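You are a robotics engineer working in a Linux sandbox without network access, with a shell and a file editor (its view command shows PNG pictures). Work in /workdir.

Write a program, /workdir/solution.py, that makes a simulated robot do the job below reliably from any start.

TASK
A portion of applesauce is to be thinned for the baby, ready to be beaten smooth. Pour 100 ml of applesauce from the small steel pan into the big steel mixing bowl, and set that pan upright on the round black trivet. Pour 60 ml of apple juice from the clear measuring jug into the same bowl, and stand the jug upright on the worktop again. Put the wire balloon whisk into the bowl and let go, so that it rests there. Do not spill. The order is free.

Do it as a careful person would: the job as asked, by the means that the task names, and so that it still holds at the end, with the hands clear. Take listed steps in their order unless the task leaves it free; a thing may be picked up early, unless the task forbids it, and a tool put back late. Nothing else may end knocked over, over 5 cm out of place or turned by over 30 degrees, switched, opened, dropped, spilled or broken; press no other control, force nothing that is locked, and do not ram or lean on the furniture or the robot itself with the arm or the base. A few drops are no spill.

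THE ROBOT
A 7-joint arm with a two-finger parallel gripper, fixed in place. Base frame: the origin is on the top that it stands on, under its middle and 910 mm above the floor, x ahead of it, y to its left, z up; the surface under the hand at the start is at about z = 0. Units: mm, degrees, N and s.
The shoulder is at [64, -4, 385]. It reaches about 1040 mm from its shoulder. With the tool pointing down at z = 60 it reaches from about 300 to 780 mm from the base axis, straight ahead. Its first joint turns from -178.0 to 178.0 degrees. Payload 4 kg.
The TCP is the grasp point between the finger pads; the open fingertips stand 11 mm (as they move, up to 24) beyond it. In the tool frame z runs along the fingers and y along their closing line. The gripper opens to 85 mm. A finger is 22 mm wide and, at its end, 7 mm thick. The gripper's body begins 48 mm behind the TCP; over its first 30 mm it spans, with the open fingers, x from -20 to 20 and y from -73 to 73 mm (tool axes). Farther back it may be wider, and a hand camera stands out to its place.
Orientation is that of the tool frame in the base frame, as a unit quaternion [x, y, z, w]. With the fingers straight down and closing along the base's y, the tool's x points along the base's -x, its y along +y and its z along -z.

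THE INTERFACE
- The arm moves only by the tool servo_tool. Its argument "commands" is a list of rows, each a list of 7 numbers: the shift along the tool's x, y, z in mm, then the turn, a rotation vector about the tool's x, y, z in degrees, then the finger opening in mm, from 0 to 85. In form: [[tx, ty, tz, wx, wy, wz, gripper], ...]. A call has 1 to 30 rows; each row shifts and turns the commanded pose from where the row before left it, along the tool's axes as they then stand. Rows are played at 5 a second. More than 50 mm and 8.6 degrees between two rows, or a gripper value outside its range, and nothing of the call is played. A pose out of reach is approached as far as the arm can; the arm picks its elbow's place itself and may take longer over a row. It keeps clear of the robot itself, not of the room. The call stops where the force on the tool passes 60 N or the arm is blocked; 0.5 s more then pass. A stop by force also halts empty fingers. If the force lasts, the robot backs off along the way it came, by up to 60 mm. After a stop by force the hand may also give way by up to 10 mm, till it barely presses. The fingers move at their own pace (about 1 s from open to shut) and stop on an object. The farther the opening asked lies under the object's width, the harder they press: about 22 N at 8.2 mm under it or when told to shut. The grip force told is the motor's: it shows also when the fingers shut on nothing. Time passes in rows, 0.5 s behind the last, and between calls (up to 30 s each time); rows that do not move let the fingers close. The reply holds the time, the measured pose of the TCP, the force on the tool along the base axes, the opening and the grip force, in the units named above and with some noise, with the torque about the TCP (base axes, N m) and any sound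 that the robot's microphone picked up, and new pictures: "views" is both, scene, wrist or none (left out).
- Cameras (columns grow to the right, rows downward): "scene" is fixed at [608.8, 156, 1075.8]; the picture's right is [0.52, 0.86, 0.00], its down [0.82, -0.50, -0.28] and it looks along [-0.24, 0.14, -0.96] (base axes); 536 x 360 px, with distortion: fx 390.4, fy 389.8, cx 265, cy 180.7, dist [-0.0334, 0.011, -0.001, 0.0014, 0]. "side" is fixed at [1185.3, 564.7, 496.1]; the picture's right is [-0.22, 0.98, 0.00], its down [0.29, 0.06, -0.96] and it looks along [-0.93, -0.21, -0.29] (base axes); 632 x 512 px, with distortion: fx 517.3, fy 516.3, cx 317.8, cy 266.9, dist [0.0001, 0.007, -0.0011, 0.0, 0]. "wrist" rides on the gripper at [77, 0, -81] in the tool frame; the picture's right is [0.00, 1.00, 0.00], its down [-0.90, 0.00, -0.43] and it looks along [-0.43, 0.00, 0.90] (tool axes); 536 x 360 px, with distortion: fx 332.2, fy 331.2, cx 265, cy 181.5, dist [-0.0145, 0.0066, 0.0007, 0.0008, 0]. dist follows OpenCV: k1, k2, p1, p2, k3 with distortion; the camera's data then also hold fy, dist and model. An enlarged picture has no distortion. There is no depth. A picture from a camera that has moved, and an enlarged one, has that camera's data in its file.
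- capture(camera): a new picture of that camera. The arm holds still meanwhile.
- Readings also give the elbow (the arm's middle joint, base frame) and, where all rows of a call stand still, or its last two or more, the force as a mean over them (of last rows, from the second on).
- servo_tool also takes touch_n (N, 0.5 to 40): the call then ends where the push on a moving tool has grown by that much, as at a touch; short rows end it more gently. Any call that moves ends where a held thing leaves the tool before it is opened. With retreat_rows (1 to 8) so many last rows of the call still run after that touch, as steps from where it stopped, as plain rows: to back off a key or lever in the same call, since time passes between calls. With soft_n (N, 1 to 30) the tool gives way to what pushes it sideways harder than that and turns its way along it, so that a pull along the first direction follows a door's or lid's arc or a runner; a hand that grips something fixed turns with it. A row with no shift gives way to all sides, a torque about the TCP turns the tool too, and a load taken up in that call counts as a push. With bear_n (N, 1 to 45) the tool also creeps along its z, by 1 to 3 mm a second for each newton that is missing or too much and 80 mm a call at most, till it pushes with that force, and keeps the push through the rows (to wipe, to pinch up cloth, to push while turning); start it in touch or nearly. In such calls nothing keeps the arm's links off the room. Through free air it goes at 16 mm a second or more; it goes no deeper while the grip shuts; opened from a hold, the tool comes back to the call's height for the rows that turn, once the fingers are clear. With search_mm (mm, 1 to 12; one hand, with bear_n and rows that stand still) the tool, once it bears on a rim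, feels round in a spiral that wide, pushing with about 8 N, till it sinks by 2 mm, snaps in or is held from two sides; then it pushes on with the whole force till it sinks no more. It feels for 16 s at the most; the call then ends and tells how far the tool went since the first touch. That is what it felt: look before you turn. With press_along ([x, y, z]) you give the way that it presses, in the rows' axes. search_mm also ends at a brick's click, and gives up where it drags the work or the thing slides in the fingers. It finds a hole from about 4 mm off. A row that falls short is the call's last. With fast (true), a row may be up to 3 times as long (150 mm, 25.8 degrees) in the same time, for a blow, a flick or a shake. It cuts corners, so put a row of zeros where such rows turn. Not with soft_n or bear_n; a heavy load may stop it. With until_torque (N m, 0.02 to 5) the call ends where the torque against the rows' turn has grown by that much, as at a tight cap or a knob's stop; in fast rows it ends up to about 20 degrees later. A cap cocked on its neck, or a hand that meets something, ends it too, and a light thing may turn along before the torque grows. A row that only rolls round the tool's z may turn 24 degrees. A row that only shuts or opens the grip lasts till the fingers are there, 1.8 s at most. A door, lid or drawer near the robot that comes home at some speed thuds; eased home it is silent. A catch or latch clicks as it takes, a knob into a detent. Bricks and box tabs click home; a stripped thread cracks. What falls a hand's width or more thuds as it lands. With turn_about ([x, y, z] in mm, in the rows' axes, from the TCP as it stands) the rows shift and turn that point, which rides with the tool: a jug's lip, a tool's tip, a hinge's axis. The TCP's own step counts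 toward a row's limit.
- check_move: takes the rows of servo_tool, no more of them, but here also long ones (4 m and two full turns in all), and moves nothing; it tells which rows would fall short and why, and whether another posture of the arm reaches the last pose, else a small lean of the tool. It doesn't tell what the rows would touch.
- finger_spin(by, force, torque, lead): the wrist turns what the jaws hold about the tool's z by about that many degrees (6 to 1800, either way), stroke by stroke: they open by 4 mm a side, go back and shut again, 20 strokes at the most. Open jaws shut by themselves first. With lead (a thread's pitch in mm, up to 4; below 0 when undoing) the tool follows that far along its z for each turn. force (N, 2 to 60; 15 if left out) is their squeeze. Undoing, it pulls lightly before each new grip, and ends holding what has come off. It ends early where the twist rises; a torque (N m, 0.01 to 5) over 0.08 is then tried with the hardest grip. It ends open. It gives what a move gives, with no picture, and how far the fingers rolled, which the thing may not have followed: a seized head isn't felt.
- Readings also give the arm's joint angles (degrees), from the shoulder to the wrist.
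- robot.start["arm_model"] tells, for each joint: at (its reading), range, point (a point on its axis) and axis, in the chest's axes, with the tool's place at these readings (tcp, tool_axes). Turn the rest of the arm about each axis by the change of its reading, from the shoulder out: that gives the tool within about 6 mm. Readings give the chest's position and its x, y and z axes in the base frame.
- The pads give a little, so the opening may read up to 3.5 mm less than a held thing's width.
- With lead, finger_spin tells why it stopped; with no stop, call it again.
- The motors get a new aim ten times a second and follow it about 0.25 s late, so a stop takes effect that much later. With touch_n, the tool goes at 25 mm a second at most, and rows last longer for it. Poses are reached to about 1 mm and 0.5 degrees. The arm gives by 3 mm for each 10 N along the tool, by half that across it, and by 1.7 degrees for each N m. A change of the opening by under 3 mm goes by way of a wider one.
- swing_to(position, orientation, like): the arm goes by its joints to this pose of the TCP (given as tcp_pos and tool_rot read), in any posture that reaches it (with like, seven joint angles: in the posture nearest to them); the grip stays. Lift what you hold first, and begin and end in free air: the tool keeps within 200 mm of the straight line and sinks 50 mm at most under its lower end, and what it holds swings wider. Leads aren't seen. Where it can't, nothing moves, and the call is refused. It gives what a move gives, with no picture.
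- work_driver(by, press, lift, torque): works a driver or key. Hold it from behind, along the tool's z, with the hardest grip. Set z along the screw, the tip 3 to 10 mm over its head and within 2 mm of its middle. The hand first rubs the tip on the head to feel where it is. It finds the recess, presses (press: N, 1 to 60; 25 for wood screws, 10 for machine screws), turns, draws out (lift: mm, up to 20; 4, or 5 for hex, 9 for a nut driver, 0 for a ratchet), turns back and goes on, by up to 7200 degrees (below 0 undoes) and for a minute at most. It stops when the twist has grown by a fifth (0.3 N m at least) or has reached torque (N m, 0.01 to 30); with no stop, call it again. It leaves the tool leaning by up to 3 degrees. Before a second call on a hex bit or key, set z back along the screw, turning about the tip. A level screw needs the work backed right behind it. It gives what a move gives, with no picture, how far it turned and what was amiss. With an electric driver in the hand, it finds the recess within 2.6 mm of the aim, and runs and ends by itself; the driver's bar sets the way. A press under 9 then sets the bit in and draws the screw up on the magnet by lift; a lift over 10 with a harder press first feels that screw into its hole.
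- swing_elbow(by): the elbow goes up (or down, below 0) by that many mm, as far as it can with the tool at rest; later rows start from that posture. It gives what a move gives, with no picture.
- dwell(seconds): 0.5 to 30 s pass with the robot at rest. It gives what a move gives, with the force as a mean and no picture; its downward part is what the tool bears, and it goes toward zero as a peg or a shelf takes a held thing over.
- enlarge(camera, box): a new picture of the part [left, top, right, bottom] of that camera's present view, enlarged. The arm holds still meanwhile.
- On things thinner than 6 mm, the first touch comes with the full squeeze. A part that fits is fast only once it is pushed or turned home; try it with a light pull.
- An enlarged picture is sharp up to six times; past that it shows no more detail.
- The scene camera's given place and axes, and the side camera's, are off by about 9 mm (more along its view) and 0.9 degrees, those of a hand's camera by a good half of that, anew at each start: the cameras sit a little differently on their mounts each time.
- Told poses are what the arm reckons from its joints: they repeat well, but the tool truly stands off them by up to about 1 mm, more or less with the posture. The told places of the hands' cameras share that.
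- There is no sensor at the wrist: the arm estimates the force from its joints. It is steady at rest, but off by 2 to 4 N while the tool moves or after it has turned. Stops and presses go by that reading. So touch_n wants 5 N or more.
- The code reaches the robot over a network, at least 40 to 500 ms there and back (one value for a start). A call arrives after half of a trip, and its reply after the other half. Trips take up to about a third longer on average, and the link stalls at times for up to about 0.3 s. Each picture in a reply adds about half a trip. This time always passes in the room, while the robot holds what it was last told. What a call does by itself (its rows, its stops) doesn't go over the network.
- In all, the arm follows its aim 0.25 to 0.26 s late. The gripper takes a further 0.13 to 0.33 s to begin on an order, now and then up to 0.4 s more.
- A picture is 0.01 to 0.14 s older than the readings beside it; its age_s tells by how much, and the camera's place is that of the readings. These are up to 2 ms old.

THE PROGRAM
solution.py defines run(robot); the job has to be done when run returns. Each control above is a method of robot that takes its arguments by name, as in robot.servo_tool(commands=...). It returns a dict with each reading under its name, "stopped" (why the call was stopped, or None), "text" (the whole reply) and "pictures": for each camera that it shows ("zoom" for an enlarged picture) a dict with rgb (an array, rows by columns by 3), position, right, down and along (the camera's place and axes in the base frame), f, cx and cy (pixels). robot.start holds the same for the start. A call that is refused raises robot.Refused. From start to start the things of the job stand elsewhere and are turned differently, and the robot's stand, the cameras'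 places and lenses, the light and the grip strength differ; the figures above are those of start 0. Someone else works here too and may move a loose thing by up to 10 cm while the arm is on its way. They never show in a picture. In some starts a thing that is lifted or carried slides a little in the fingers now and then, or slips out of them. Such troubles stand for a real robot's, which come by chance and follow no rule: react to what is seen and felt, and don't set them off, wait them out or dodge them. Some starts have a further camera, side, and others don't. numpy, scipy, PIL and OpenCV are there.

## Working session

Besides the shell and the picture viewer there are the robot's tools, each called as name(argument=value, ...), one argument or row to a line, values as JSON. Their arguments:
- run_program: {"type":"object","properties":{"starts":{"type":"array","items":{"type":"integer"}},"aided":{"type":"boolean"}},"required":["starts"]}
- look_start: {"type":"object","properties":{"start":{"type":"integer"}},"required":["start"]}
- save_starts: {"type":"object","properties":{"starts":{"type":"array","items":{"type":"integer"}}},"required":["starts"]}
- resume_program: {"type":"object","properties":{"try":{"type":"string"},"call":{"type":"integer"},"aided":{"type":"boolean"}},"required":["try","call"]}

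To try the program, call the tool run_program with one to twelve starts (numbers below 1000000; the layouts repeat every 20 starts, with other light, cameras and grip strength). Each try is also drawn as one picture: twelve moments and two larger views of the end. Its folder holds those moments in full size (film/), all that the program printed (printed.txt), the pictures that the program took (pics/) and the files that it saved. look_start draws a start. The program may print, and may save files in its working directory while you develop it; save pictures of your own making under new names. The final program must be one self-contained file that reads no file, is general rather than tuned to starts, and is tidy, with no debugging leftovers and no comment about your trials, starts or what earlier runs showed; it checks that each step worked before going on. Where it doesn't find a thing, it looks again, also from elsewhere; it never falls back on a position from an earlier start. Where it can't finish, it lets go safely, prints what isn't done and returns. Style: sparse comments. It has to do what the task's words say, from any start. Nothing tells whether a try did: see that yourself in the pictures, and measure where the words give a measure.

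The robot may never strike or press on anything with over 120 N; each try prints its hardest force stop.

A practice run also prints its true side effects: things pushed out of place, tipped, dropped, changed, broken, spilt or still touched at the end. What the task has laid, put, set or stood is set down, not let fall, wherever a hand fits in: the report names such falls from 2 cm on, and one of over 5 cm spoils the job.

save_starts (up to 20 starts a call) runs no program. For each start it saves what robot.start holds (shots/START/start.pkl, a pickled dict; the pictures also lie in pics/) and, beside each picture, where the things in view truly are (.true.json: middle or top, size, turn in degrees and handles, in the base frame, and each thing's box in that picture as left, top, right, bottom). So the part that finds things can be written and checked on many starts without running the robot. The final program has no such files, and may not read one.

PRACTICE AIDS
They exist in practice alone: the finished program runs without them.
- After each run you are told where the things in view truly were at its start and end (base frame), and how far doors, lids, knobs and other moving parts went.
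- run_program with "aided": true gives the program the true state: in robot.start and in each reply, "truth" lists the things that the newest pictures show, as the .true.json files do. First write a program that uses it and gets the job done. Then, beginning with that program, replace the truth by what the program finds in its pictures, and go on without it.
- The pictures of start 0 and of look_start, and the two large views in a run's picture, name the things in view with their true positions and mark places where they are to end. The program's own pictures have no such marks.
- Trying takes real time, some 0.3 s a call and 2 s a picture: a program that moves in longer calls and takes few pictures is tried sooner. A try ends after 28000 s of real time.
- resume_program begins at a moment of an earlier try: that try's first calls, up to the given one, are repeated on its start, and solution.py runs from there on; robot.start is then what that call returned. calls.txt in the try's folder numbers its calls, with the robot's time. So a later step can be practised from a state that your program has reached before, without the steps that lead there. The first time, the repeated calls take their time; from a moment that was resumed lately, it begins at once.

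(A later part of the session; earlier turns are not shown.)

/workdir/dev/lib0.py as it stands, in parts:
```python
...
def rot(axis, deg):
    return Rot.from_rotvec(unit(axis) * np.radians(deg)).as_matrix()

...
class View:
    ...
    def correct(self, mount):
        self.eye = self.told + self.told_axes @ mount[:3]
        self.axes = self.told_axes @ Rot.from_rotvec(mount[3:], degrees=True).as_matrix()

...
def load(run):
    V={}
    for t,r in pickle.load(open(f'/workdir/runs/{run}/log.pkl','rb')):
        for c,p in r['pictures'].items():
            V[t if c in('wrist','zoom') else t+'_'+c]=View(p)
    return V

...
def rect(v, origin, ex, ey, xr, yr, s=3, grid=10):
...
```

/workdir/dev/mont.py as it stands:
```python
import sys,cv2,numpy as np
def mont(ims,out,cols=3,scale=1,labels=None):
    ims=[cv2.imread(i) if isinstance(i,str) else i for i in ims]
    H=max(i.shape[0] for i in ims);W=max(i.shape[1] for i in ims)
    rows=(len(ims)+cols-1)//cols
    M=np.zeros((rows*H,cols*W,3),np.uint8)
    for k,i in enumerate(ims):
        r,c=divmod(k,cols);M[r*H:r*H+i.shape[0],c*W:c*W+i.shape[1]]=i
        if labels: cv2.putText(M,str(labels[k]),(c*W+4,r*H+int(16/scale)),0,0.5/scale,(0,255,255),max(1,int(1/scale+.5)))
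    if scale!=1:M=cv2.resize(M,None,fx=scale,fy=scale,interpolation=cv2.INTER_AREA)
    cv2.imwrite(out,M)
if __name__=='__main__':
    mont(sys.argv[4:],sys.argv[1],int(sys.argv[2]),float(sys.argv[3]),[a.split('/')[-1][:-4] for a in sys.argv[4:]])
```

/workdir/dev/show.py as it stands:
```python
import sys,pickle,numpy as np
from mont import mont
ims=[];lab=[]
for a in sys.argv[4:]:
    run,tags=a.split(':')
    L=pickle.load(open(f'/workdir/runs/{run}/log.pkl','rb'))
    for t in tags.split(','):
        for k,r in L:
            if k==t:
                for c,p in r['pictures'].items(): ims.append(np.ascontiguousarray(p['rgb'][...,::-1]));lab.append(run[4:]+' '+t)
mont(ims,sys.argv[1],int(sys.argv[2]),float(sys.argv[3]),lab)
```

View /workdir/tmp/a.png

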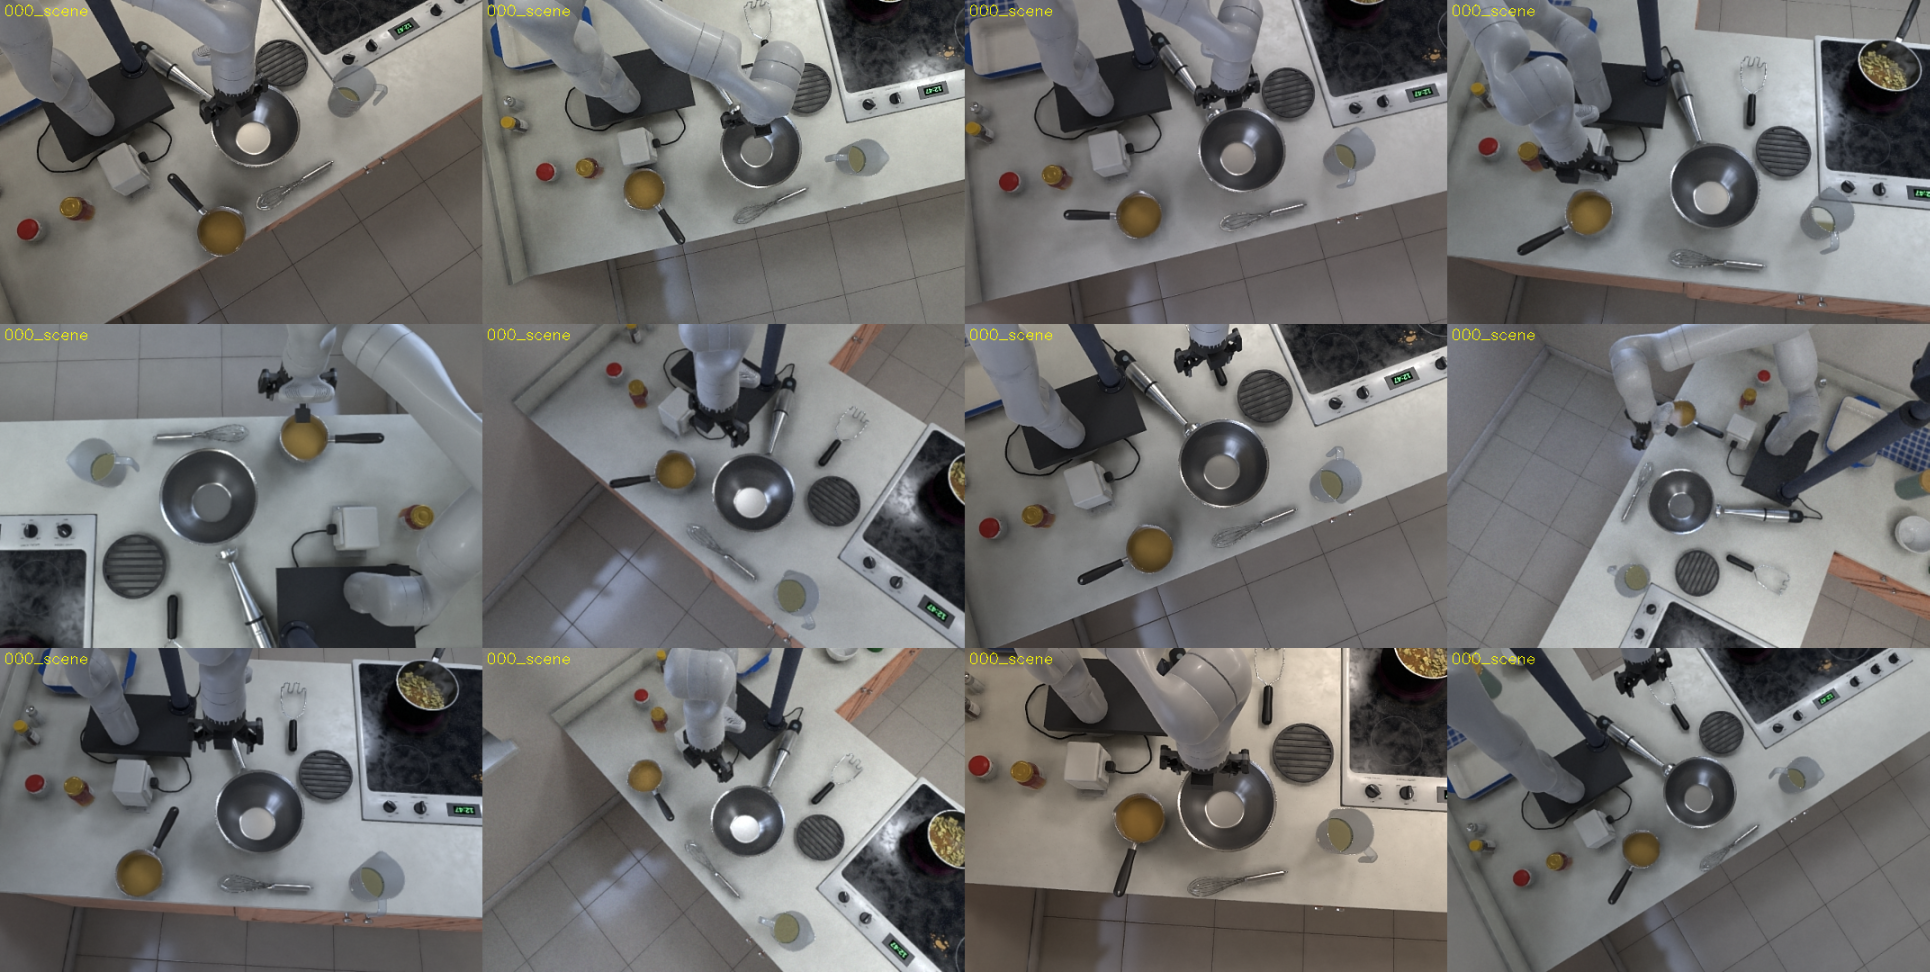

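View /workdir/tmp/b.png

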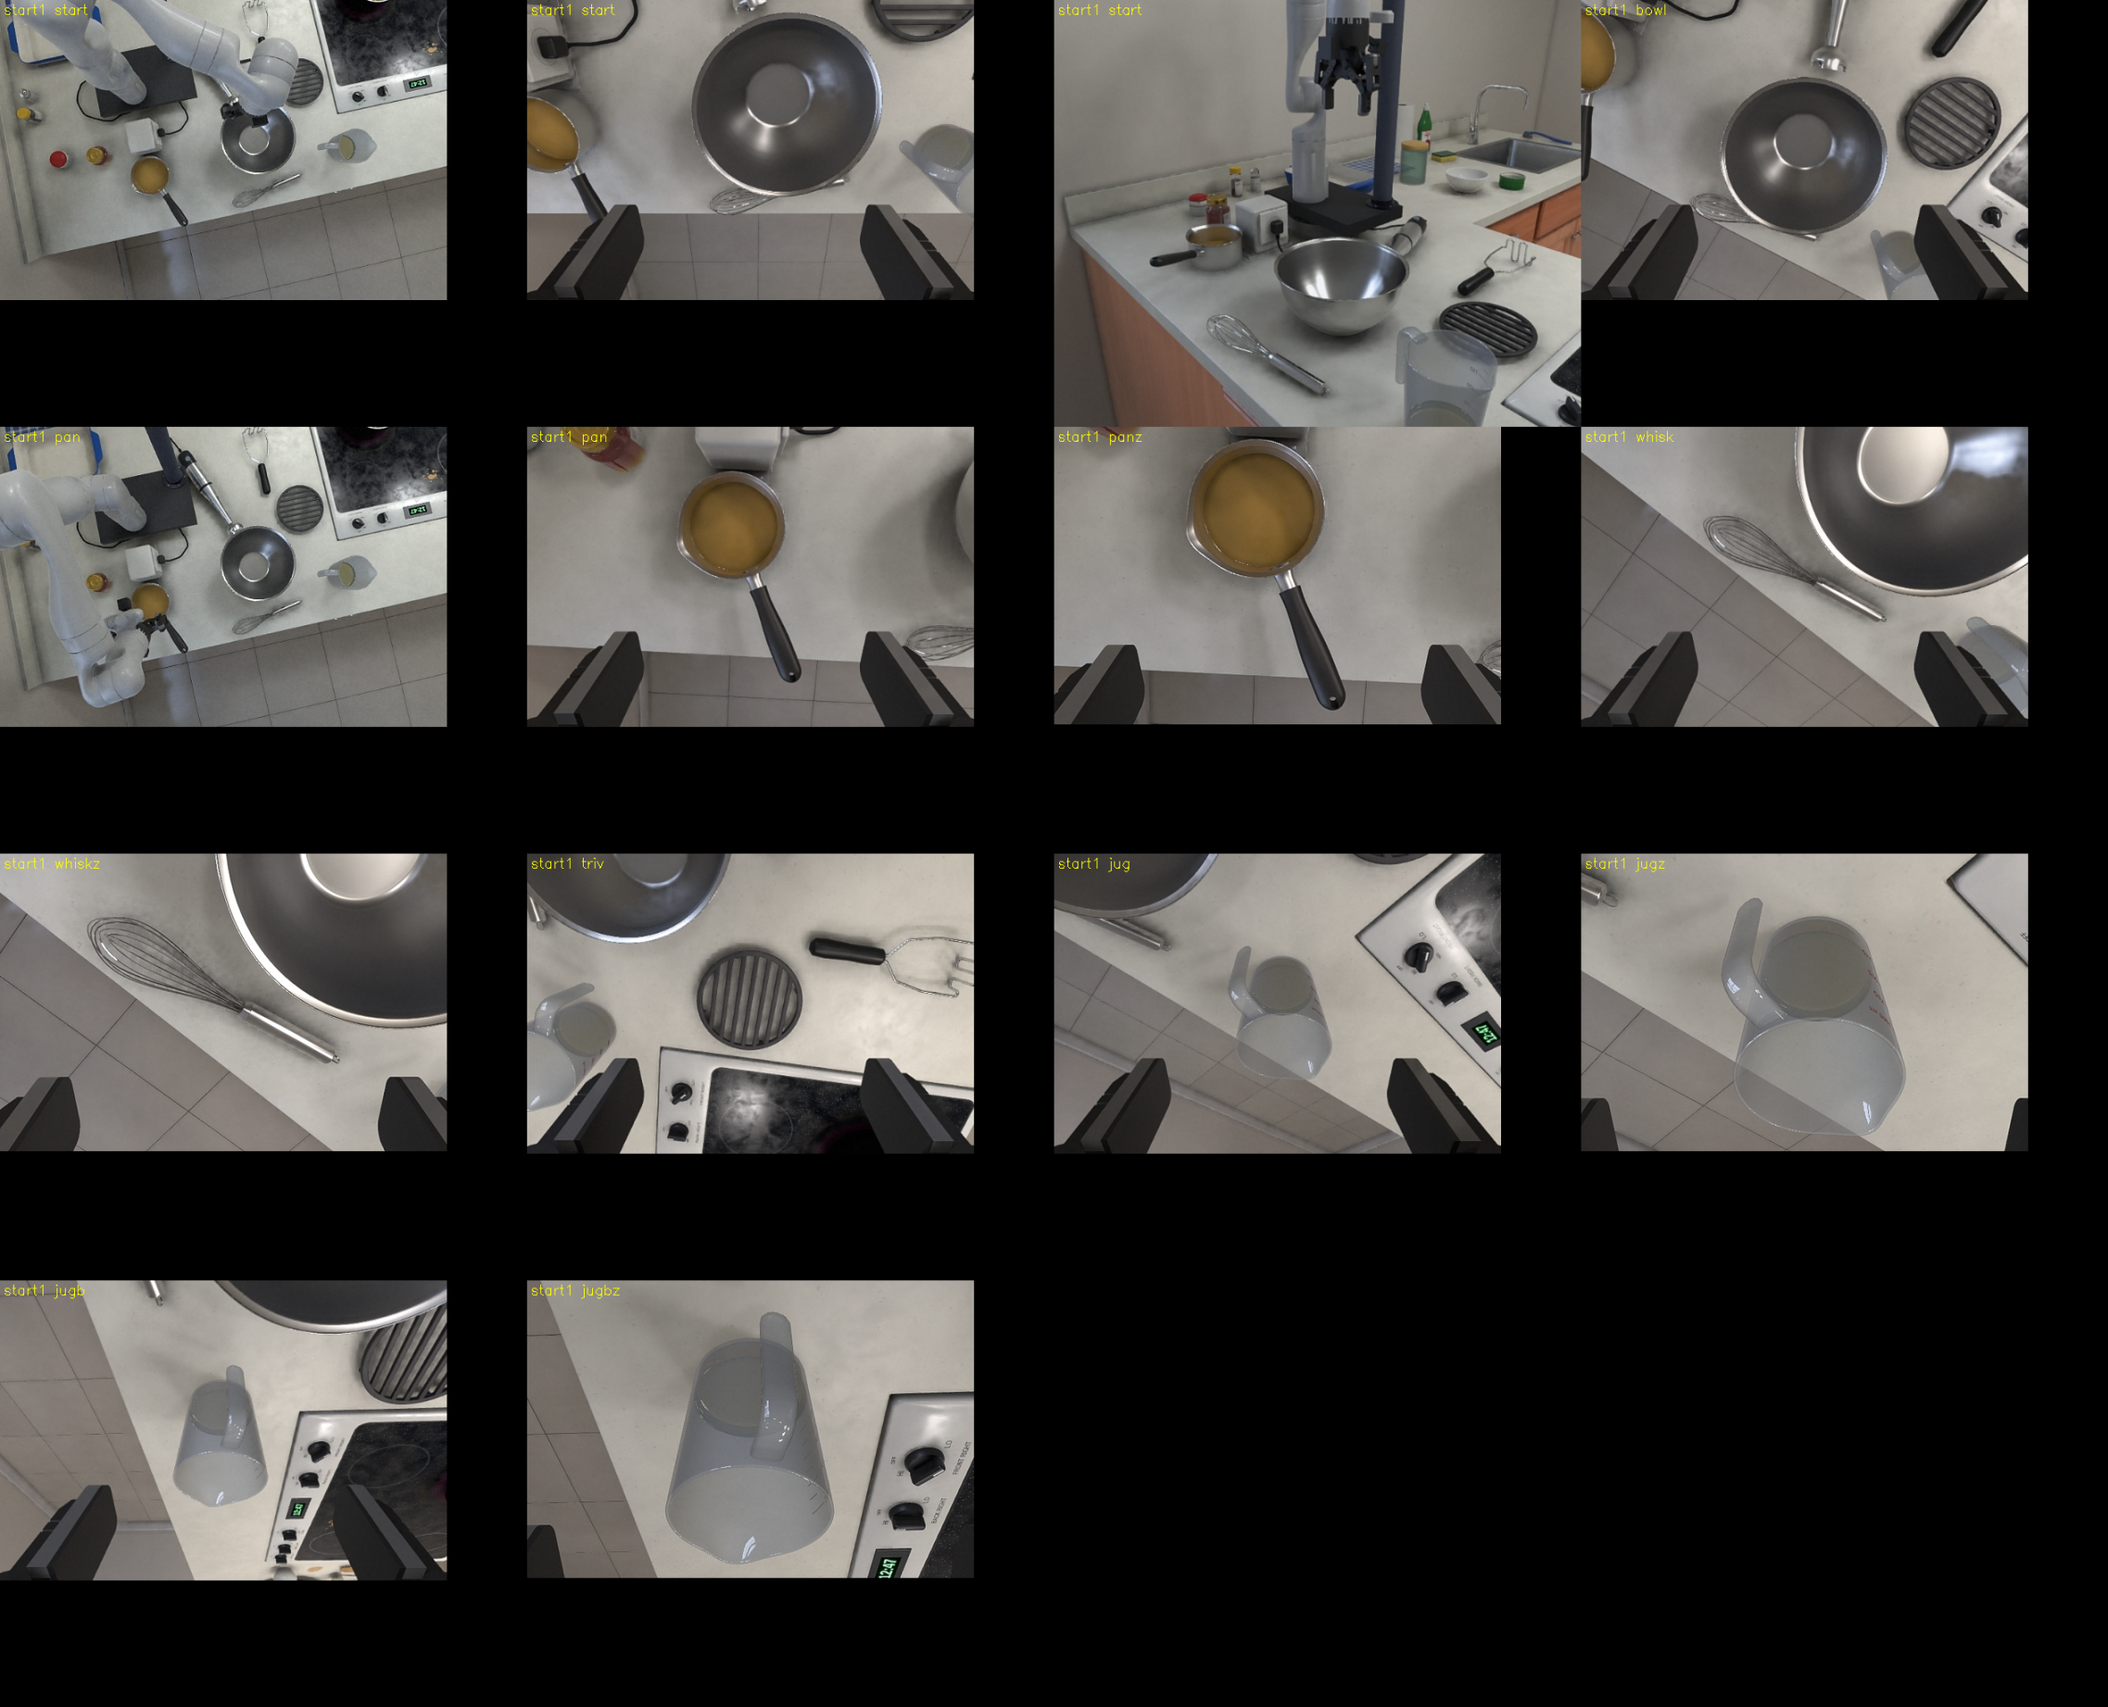

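```bash
cd /workdir; python3 dev/show.py tmp/a.png 4 0.9 009_start21:E2,E2t,E3,E3t 009_start24:E2,E2t,E3,E3t 009_start53:E2,E2t,E3,E3t; python3 dev/show.py tmp/b.png 4 0.8 006_start2:shut,l2,over,w42,w54,back,aside,end; cat dev/g2.py
```

```text
from lib0 import *
from mont import mont
V=load('004_start4'); m=np.load('mount4.npy')
for k,v in V.items():
    if '_' not in k: v.correct(m)
def rim(R,H,A,w,dz,at,n=120):
    t=np.linspace(-180,180,n,endpoint=False); b=np.exp(-(t/w)**2); a=np.radians(t+at)
    return np.c_[(R+A*b)*np.cos(a),(R+A*b)*np.sin(a),H+dz*b]
print(tri([(V['pan0z'],(388,59)),(V['pan1z'],(626-536,172)),(V['pan3z'],(1154-1072,127))]))
print(V['pan1z'].on_plane([(963-536,183),(803-536,22),(800-536,344)],75))
def curves(x):
    out=[]
    for k in ['pan0','pan0z','pan1','pan1z','pan3','pan3z','start']:
        out.append((V[k],place(rim(*x[3:8],-90),*x[:3]),0))
    for k in ['pan0z','pan1z']:
        out.append((V[k],circle([x[0],x[1],x[8]],x[9]),0))
    out.append((V['pan3z'],circle([x[0],x[1],x[8]],x[9])[15:45],0))
    for k in ['pan3z']:
        for s in sil(V[k].eye-[x[0],x[1],0],np.linspace([x[10],12],[x[11],55],20)): out.append((V[k],s+[x[0],x[1],0],0))
    return out
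x=fit(curves,[486,125,-94,68,75,9,20,0,25,62,62,63],[3,3,.2,3,3,3,5,2,5,2,2,2],(14,10,8,6,4,3,2,2));print('pan',x)
items=[c for c in curves(x) if c[0] in [V[k] for k in['pan1z','pan3z']]]
pan=x
print(tri([(V['jug2z'],(1208-1072,789-720)),(V['jug3z'],(266,1097-1080))]))
def curves(x):
    out=[]
    for k in ['jug2z','jug3z','jug2','jug3','g60']:
        out.append((V[k],place(rim(*x[3:8],180),*x[:3]),0))
        for s in sil(V[k].eye-[x[0],x[1],0],np.linspace([x[8],0],[x[9],145],40)[2:-4]): out.append((V[k],s+[x[0],x[1],0],0))
    return out
x=fit(curves,[409,698,-91,59,145,9,20,0,50,59],[3,3,.2,3,1,3,5,2,2,2],(14,10,8,6,4,3,2,2));print('jug',x)
items+=[c for c in curves(x) if c[0] in [V[k] for k in['jug2z','jug3z']]]
draw(items,'../tmp/a.png',2,1.5)
Rj=rot([0,0,1],x[2]);Rp=rot([0,0,1],pan[2])
mont([rect(V['jug2z'],[x[0],x[1],0],Rj[:,0],[0,0,1],(-80,120),(-10,160),4),
      rect(V['whisk0z'],[510,420,16],[0,-1,0.05],[1,0,0],(-160,160),(-50,50),3)],'../tmp/b.png',2)
```

View /workdir/tmp/a.png

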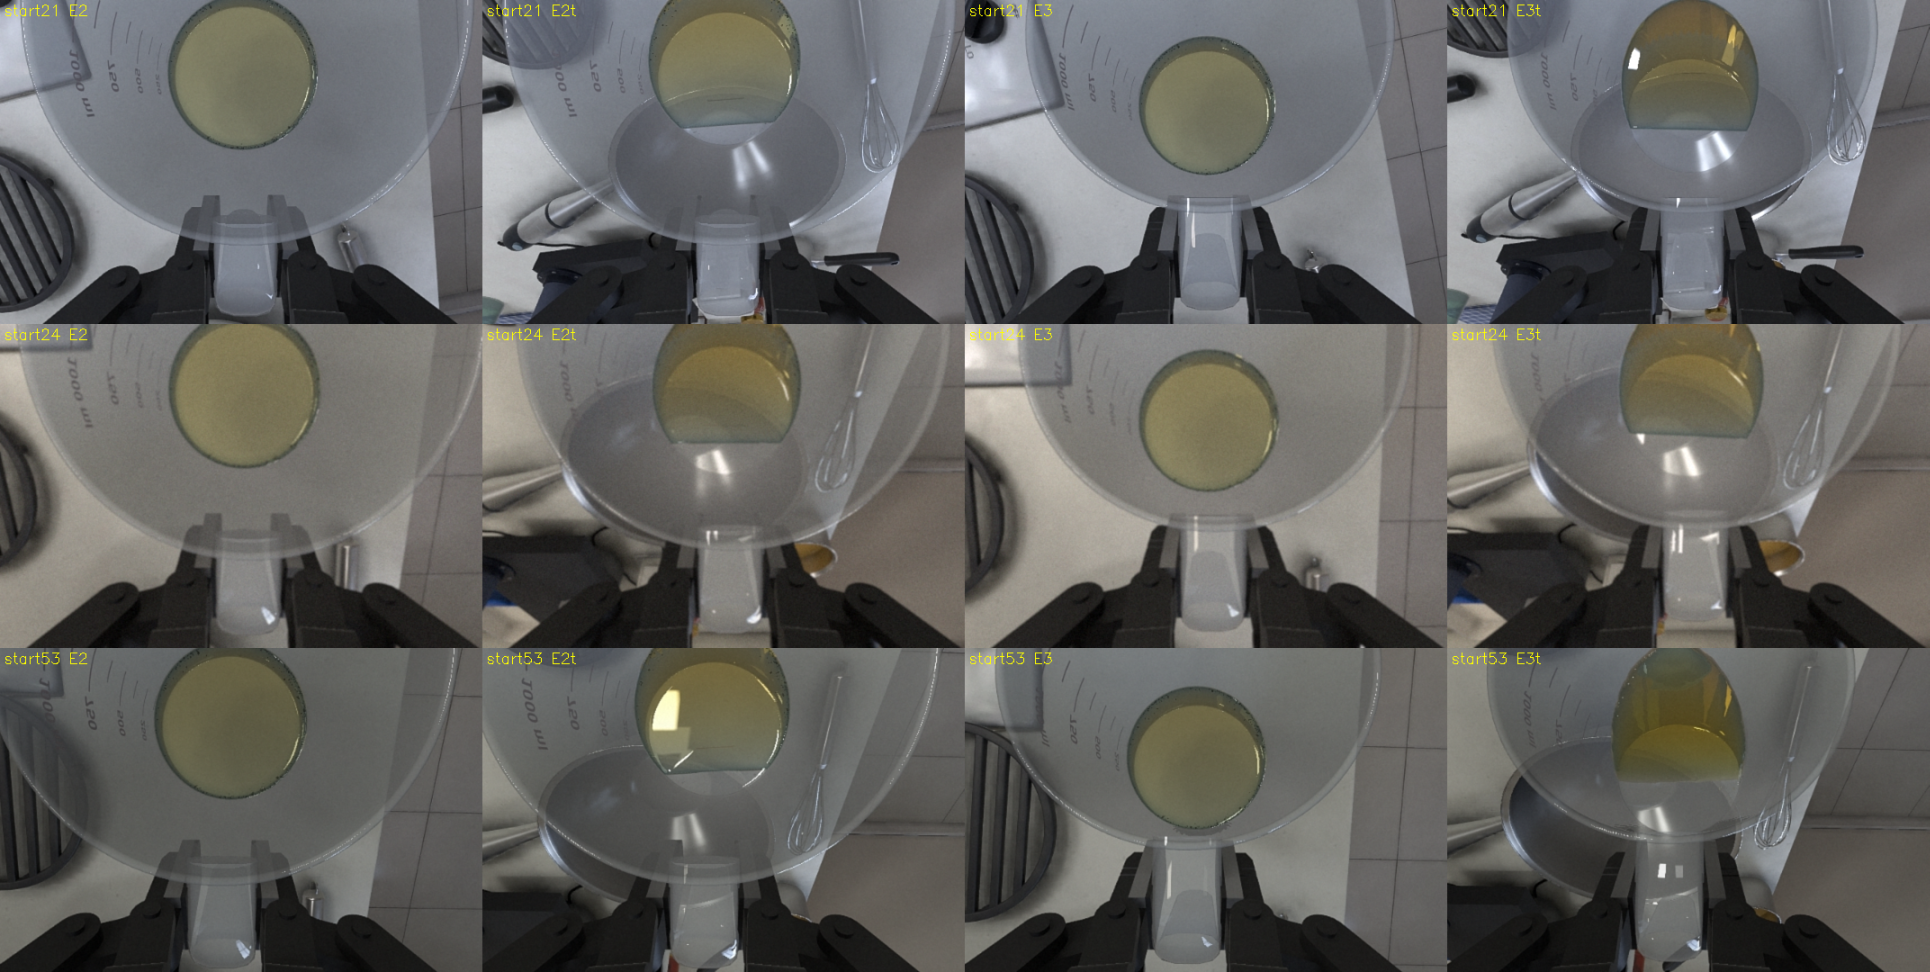

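View /workdir/tmp/b.png

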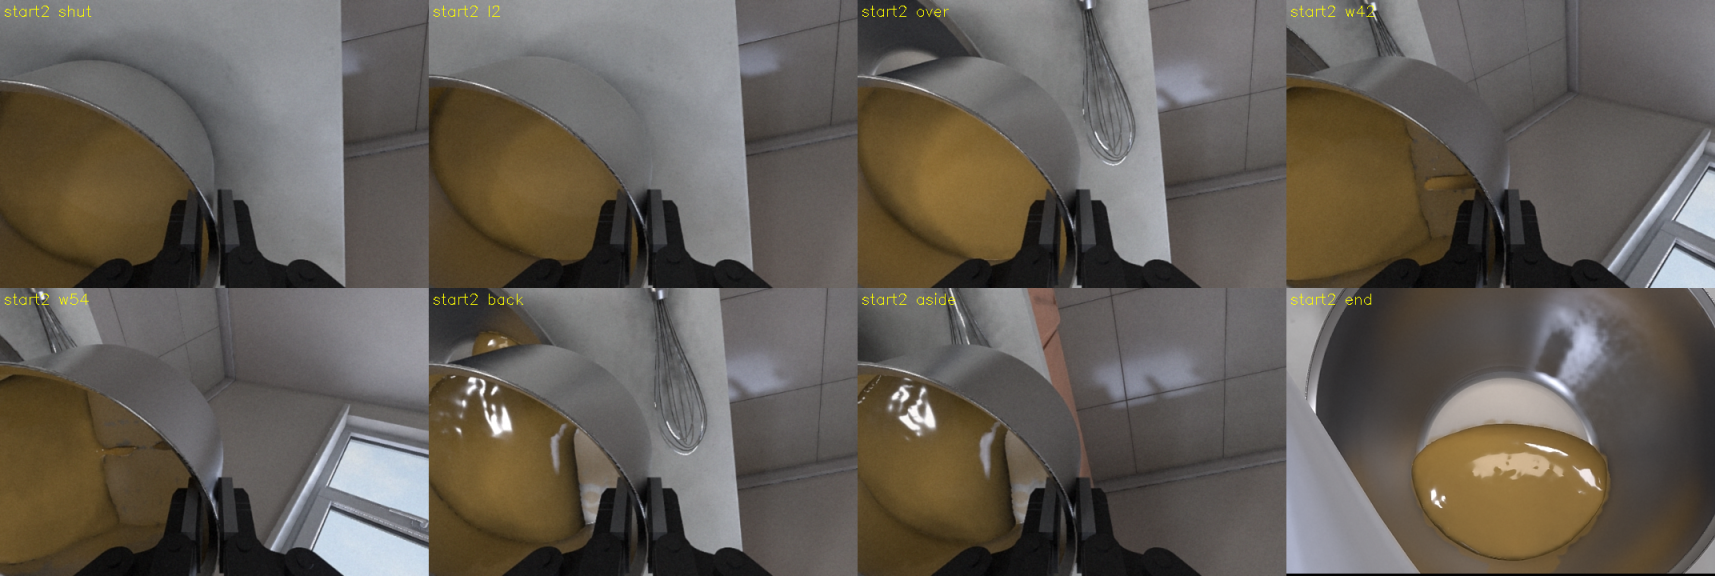

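```bash
cd /workdir/dev; cat > g3.py <<'E'
from lib0 import *
from mont import mont
V=load('004_start4'); m=np.load('mount4.npy')
print({k:v.eye.round() for k,v in V.items()})
for k,v in V.items():
    if '_' not in k: v.correct(m)
Rp=rot([0,0,1],-94);Rj=rot([0,0,1],-91)
mont([rect(V['jug2z'],[409,698,0],Rj[:,0],[0,0,1],(-80,130),(-10,160),3),
      rect(V['whisk0z'],[510,420,19],[0,-1,0.06],[1,0,0],(-160,160),(-50,50),3),
      rect(V['pan0'],[486,125,34],Rp[:,0]+[0,0,0.26],Rp[:,1],(-80,240),(-80,80),3),
      rect(V['pan3'],[486,125,0],Rp[:,0],[0,0,1],(-80,240),(-20,130),3),
      ],'../tmp/b.png',2)
E
python3 g3.py
```

```text
{'start_scene': array([ 136.,  308., 1186.]), 'start': array([397., 195., 484.]), 'start_side': array([   2., 1170.,  590.]), 'pan0': array([475.,  60., 340.]), 'pan0z': array([475.,  60., 340.]), 'pan1': array([486., 122., 295.]), 'pan1z': array([486., 122., 295.]), 'pan3': array([ 487., -178.,  220.]), 'pan3z': array([ 487., -178.,  220.]), 'bowl0': array([304., 391., 400.]), 'bowl0z': array([304., 391., 400.]), 'bowl1': array([317., 390., 400.]), 'bowl2': array([474., 107., 299.]), 'bowl2z': array([474., 107., 300.]), 'whisk0': array([464., 421., 276.]), 'whisk0z': array([464., 421., 276.]), 'whisk1': array([428., 278., 306.]), 'whisk1z': array([428., 278., 306.]), 'triv': array([130., 553., 345.]), 'trivz': array([130., 552., 345.]), 'jug2': array([180., 660., 309.]), 'jug2z': array([180., 660., 309.]), 'jug3': array([410., 430., 267.]), 'jug3z': array([410., 430., 267.]), 'g60': array([410., 430., 392.]), 'g30': array([410., 430., 392.]), 'g0': array([410., 430., 392.])}
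```

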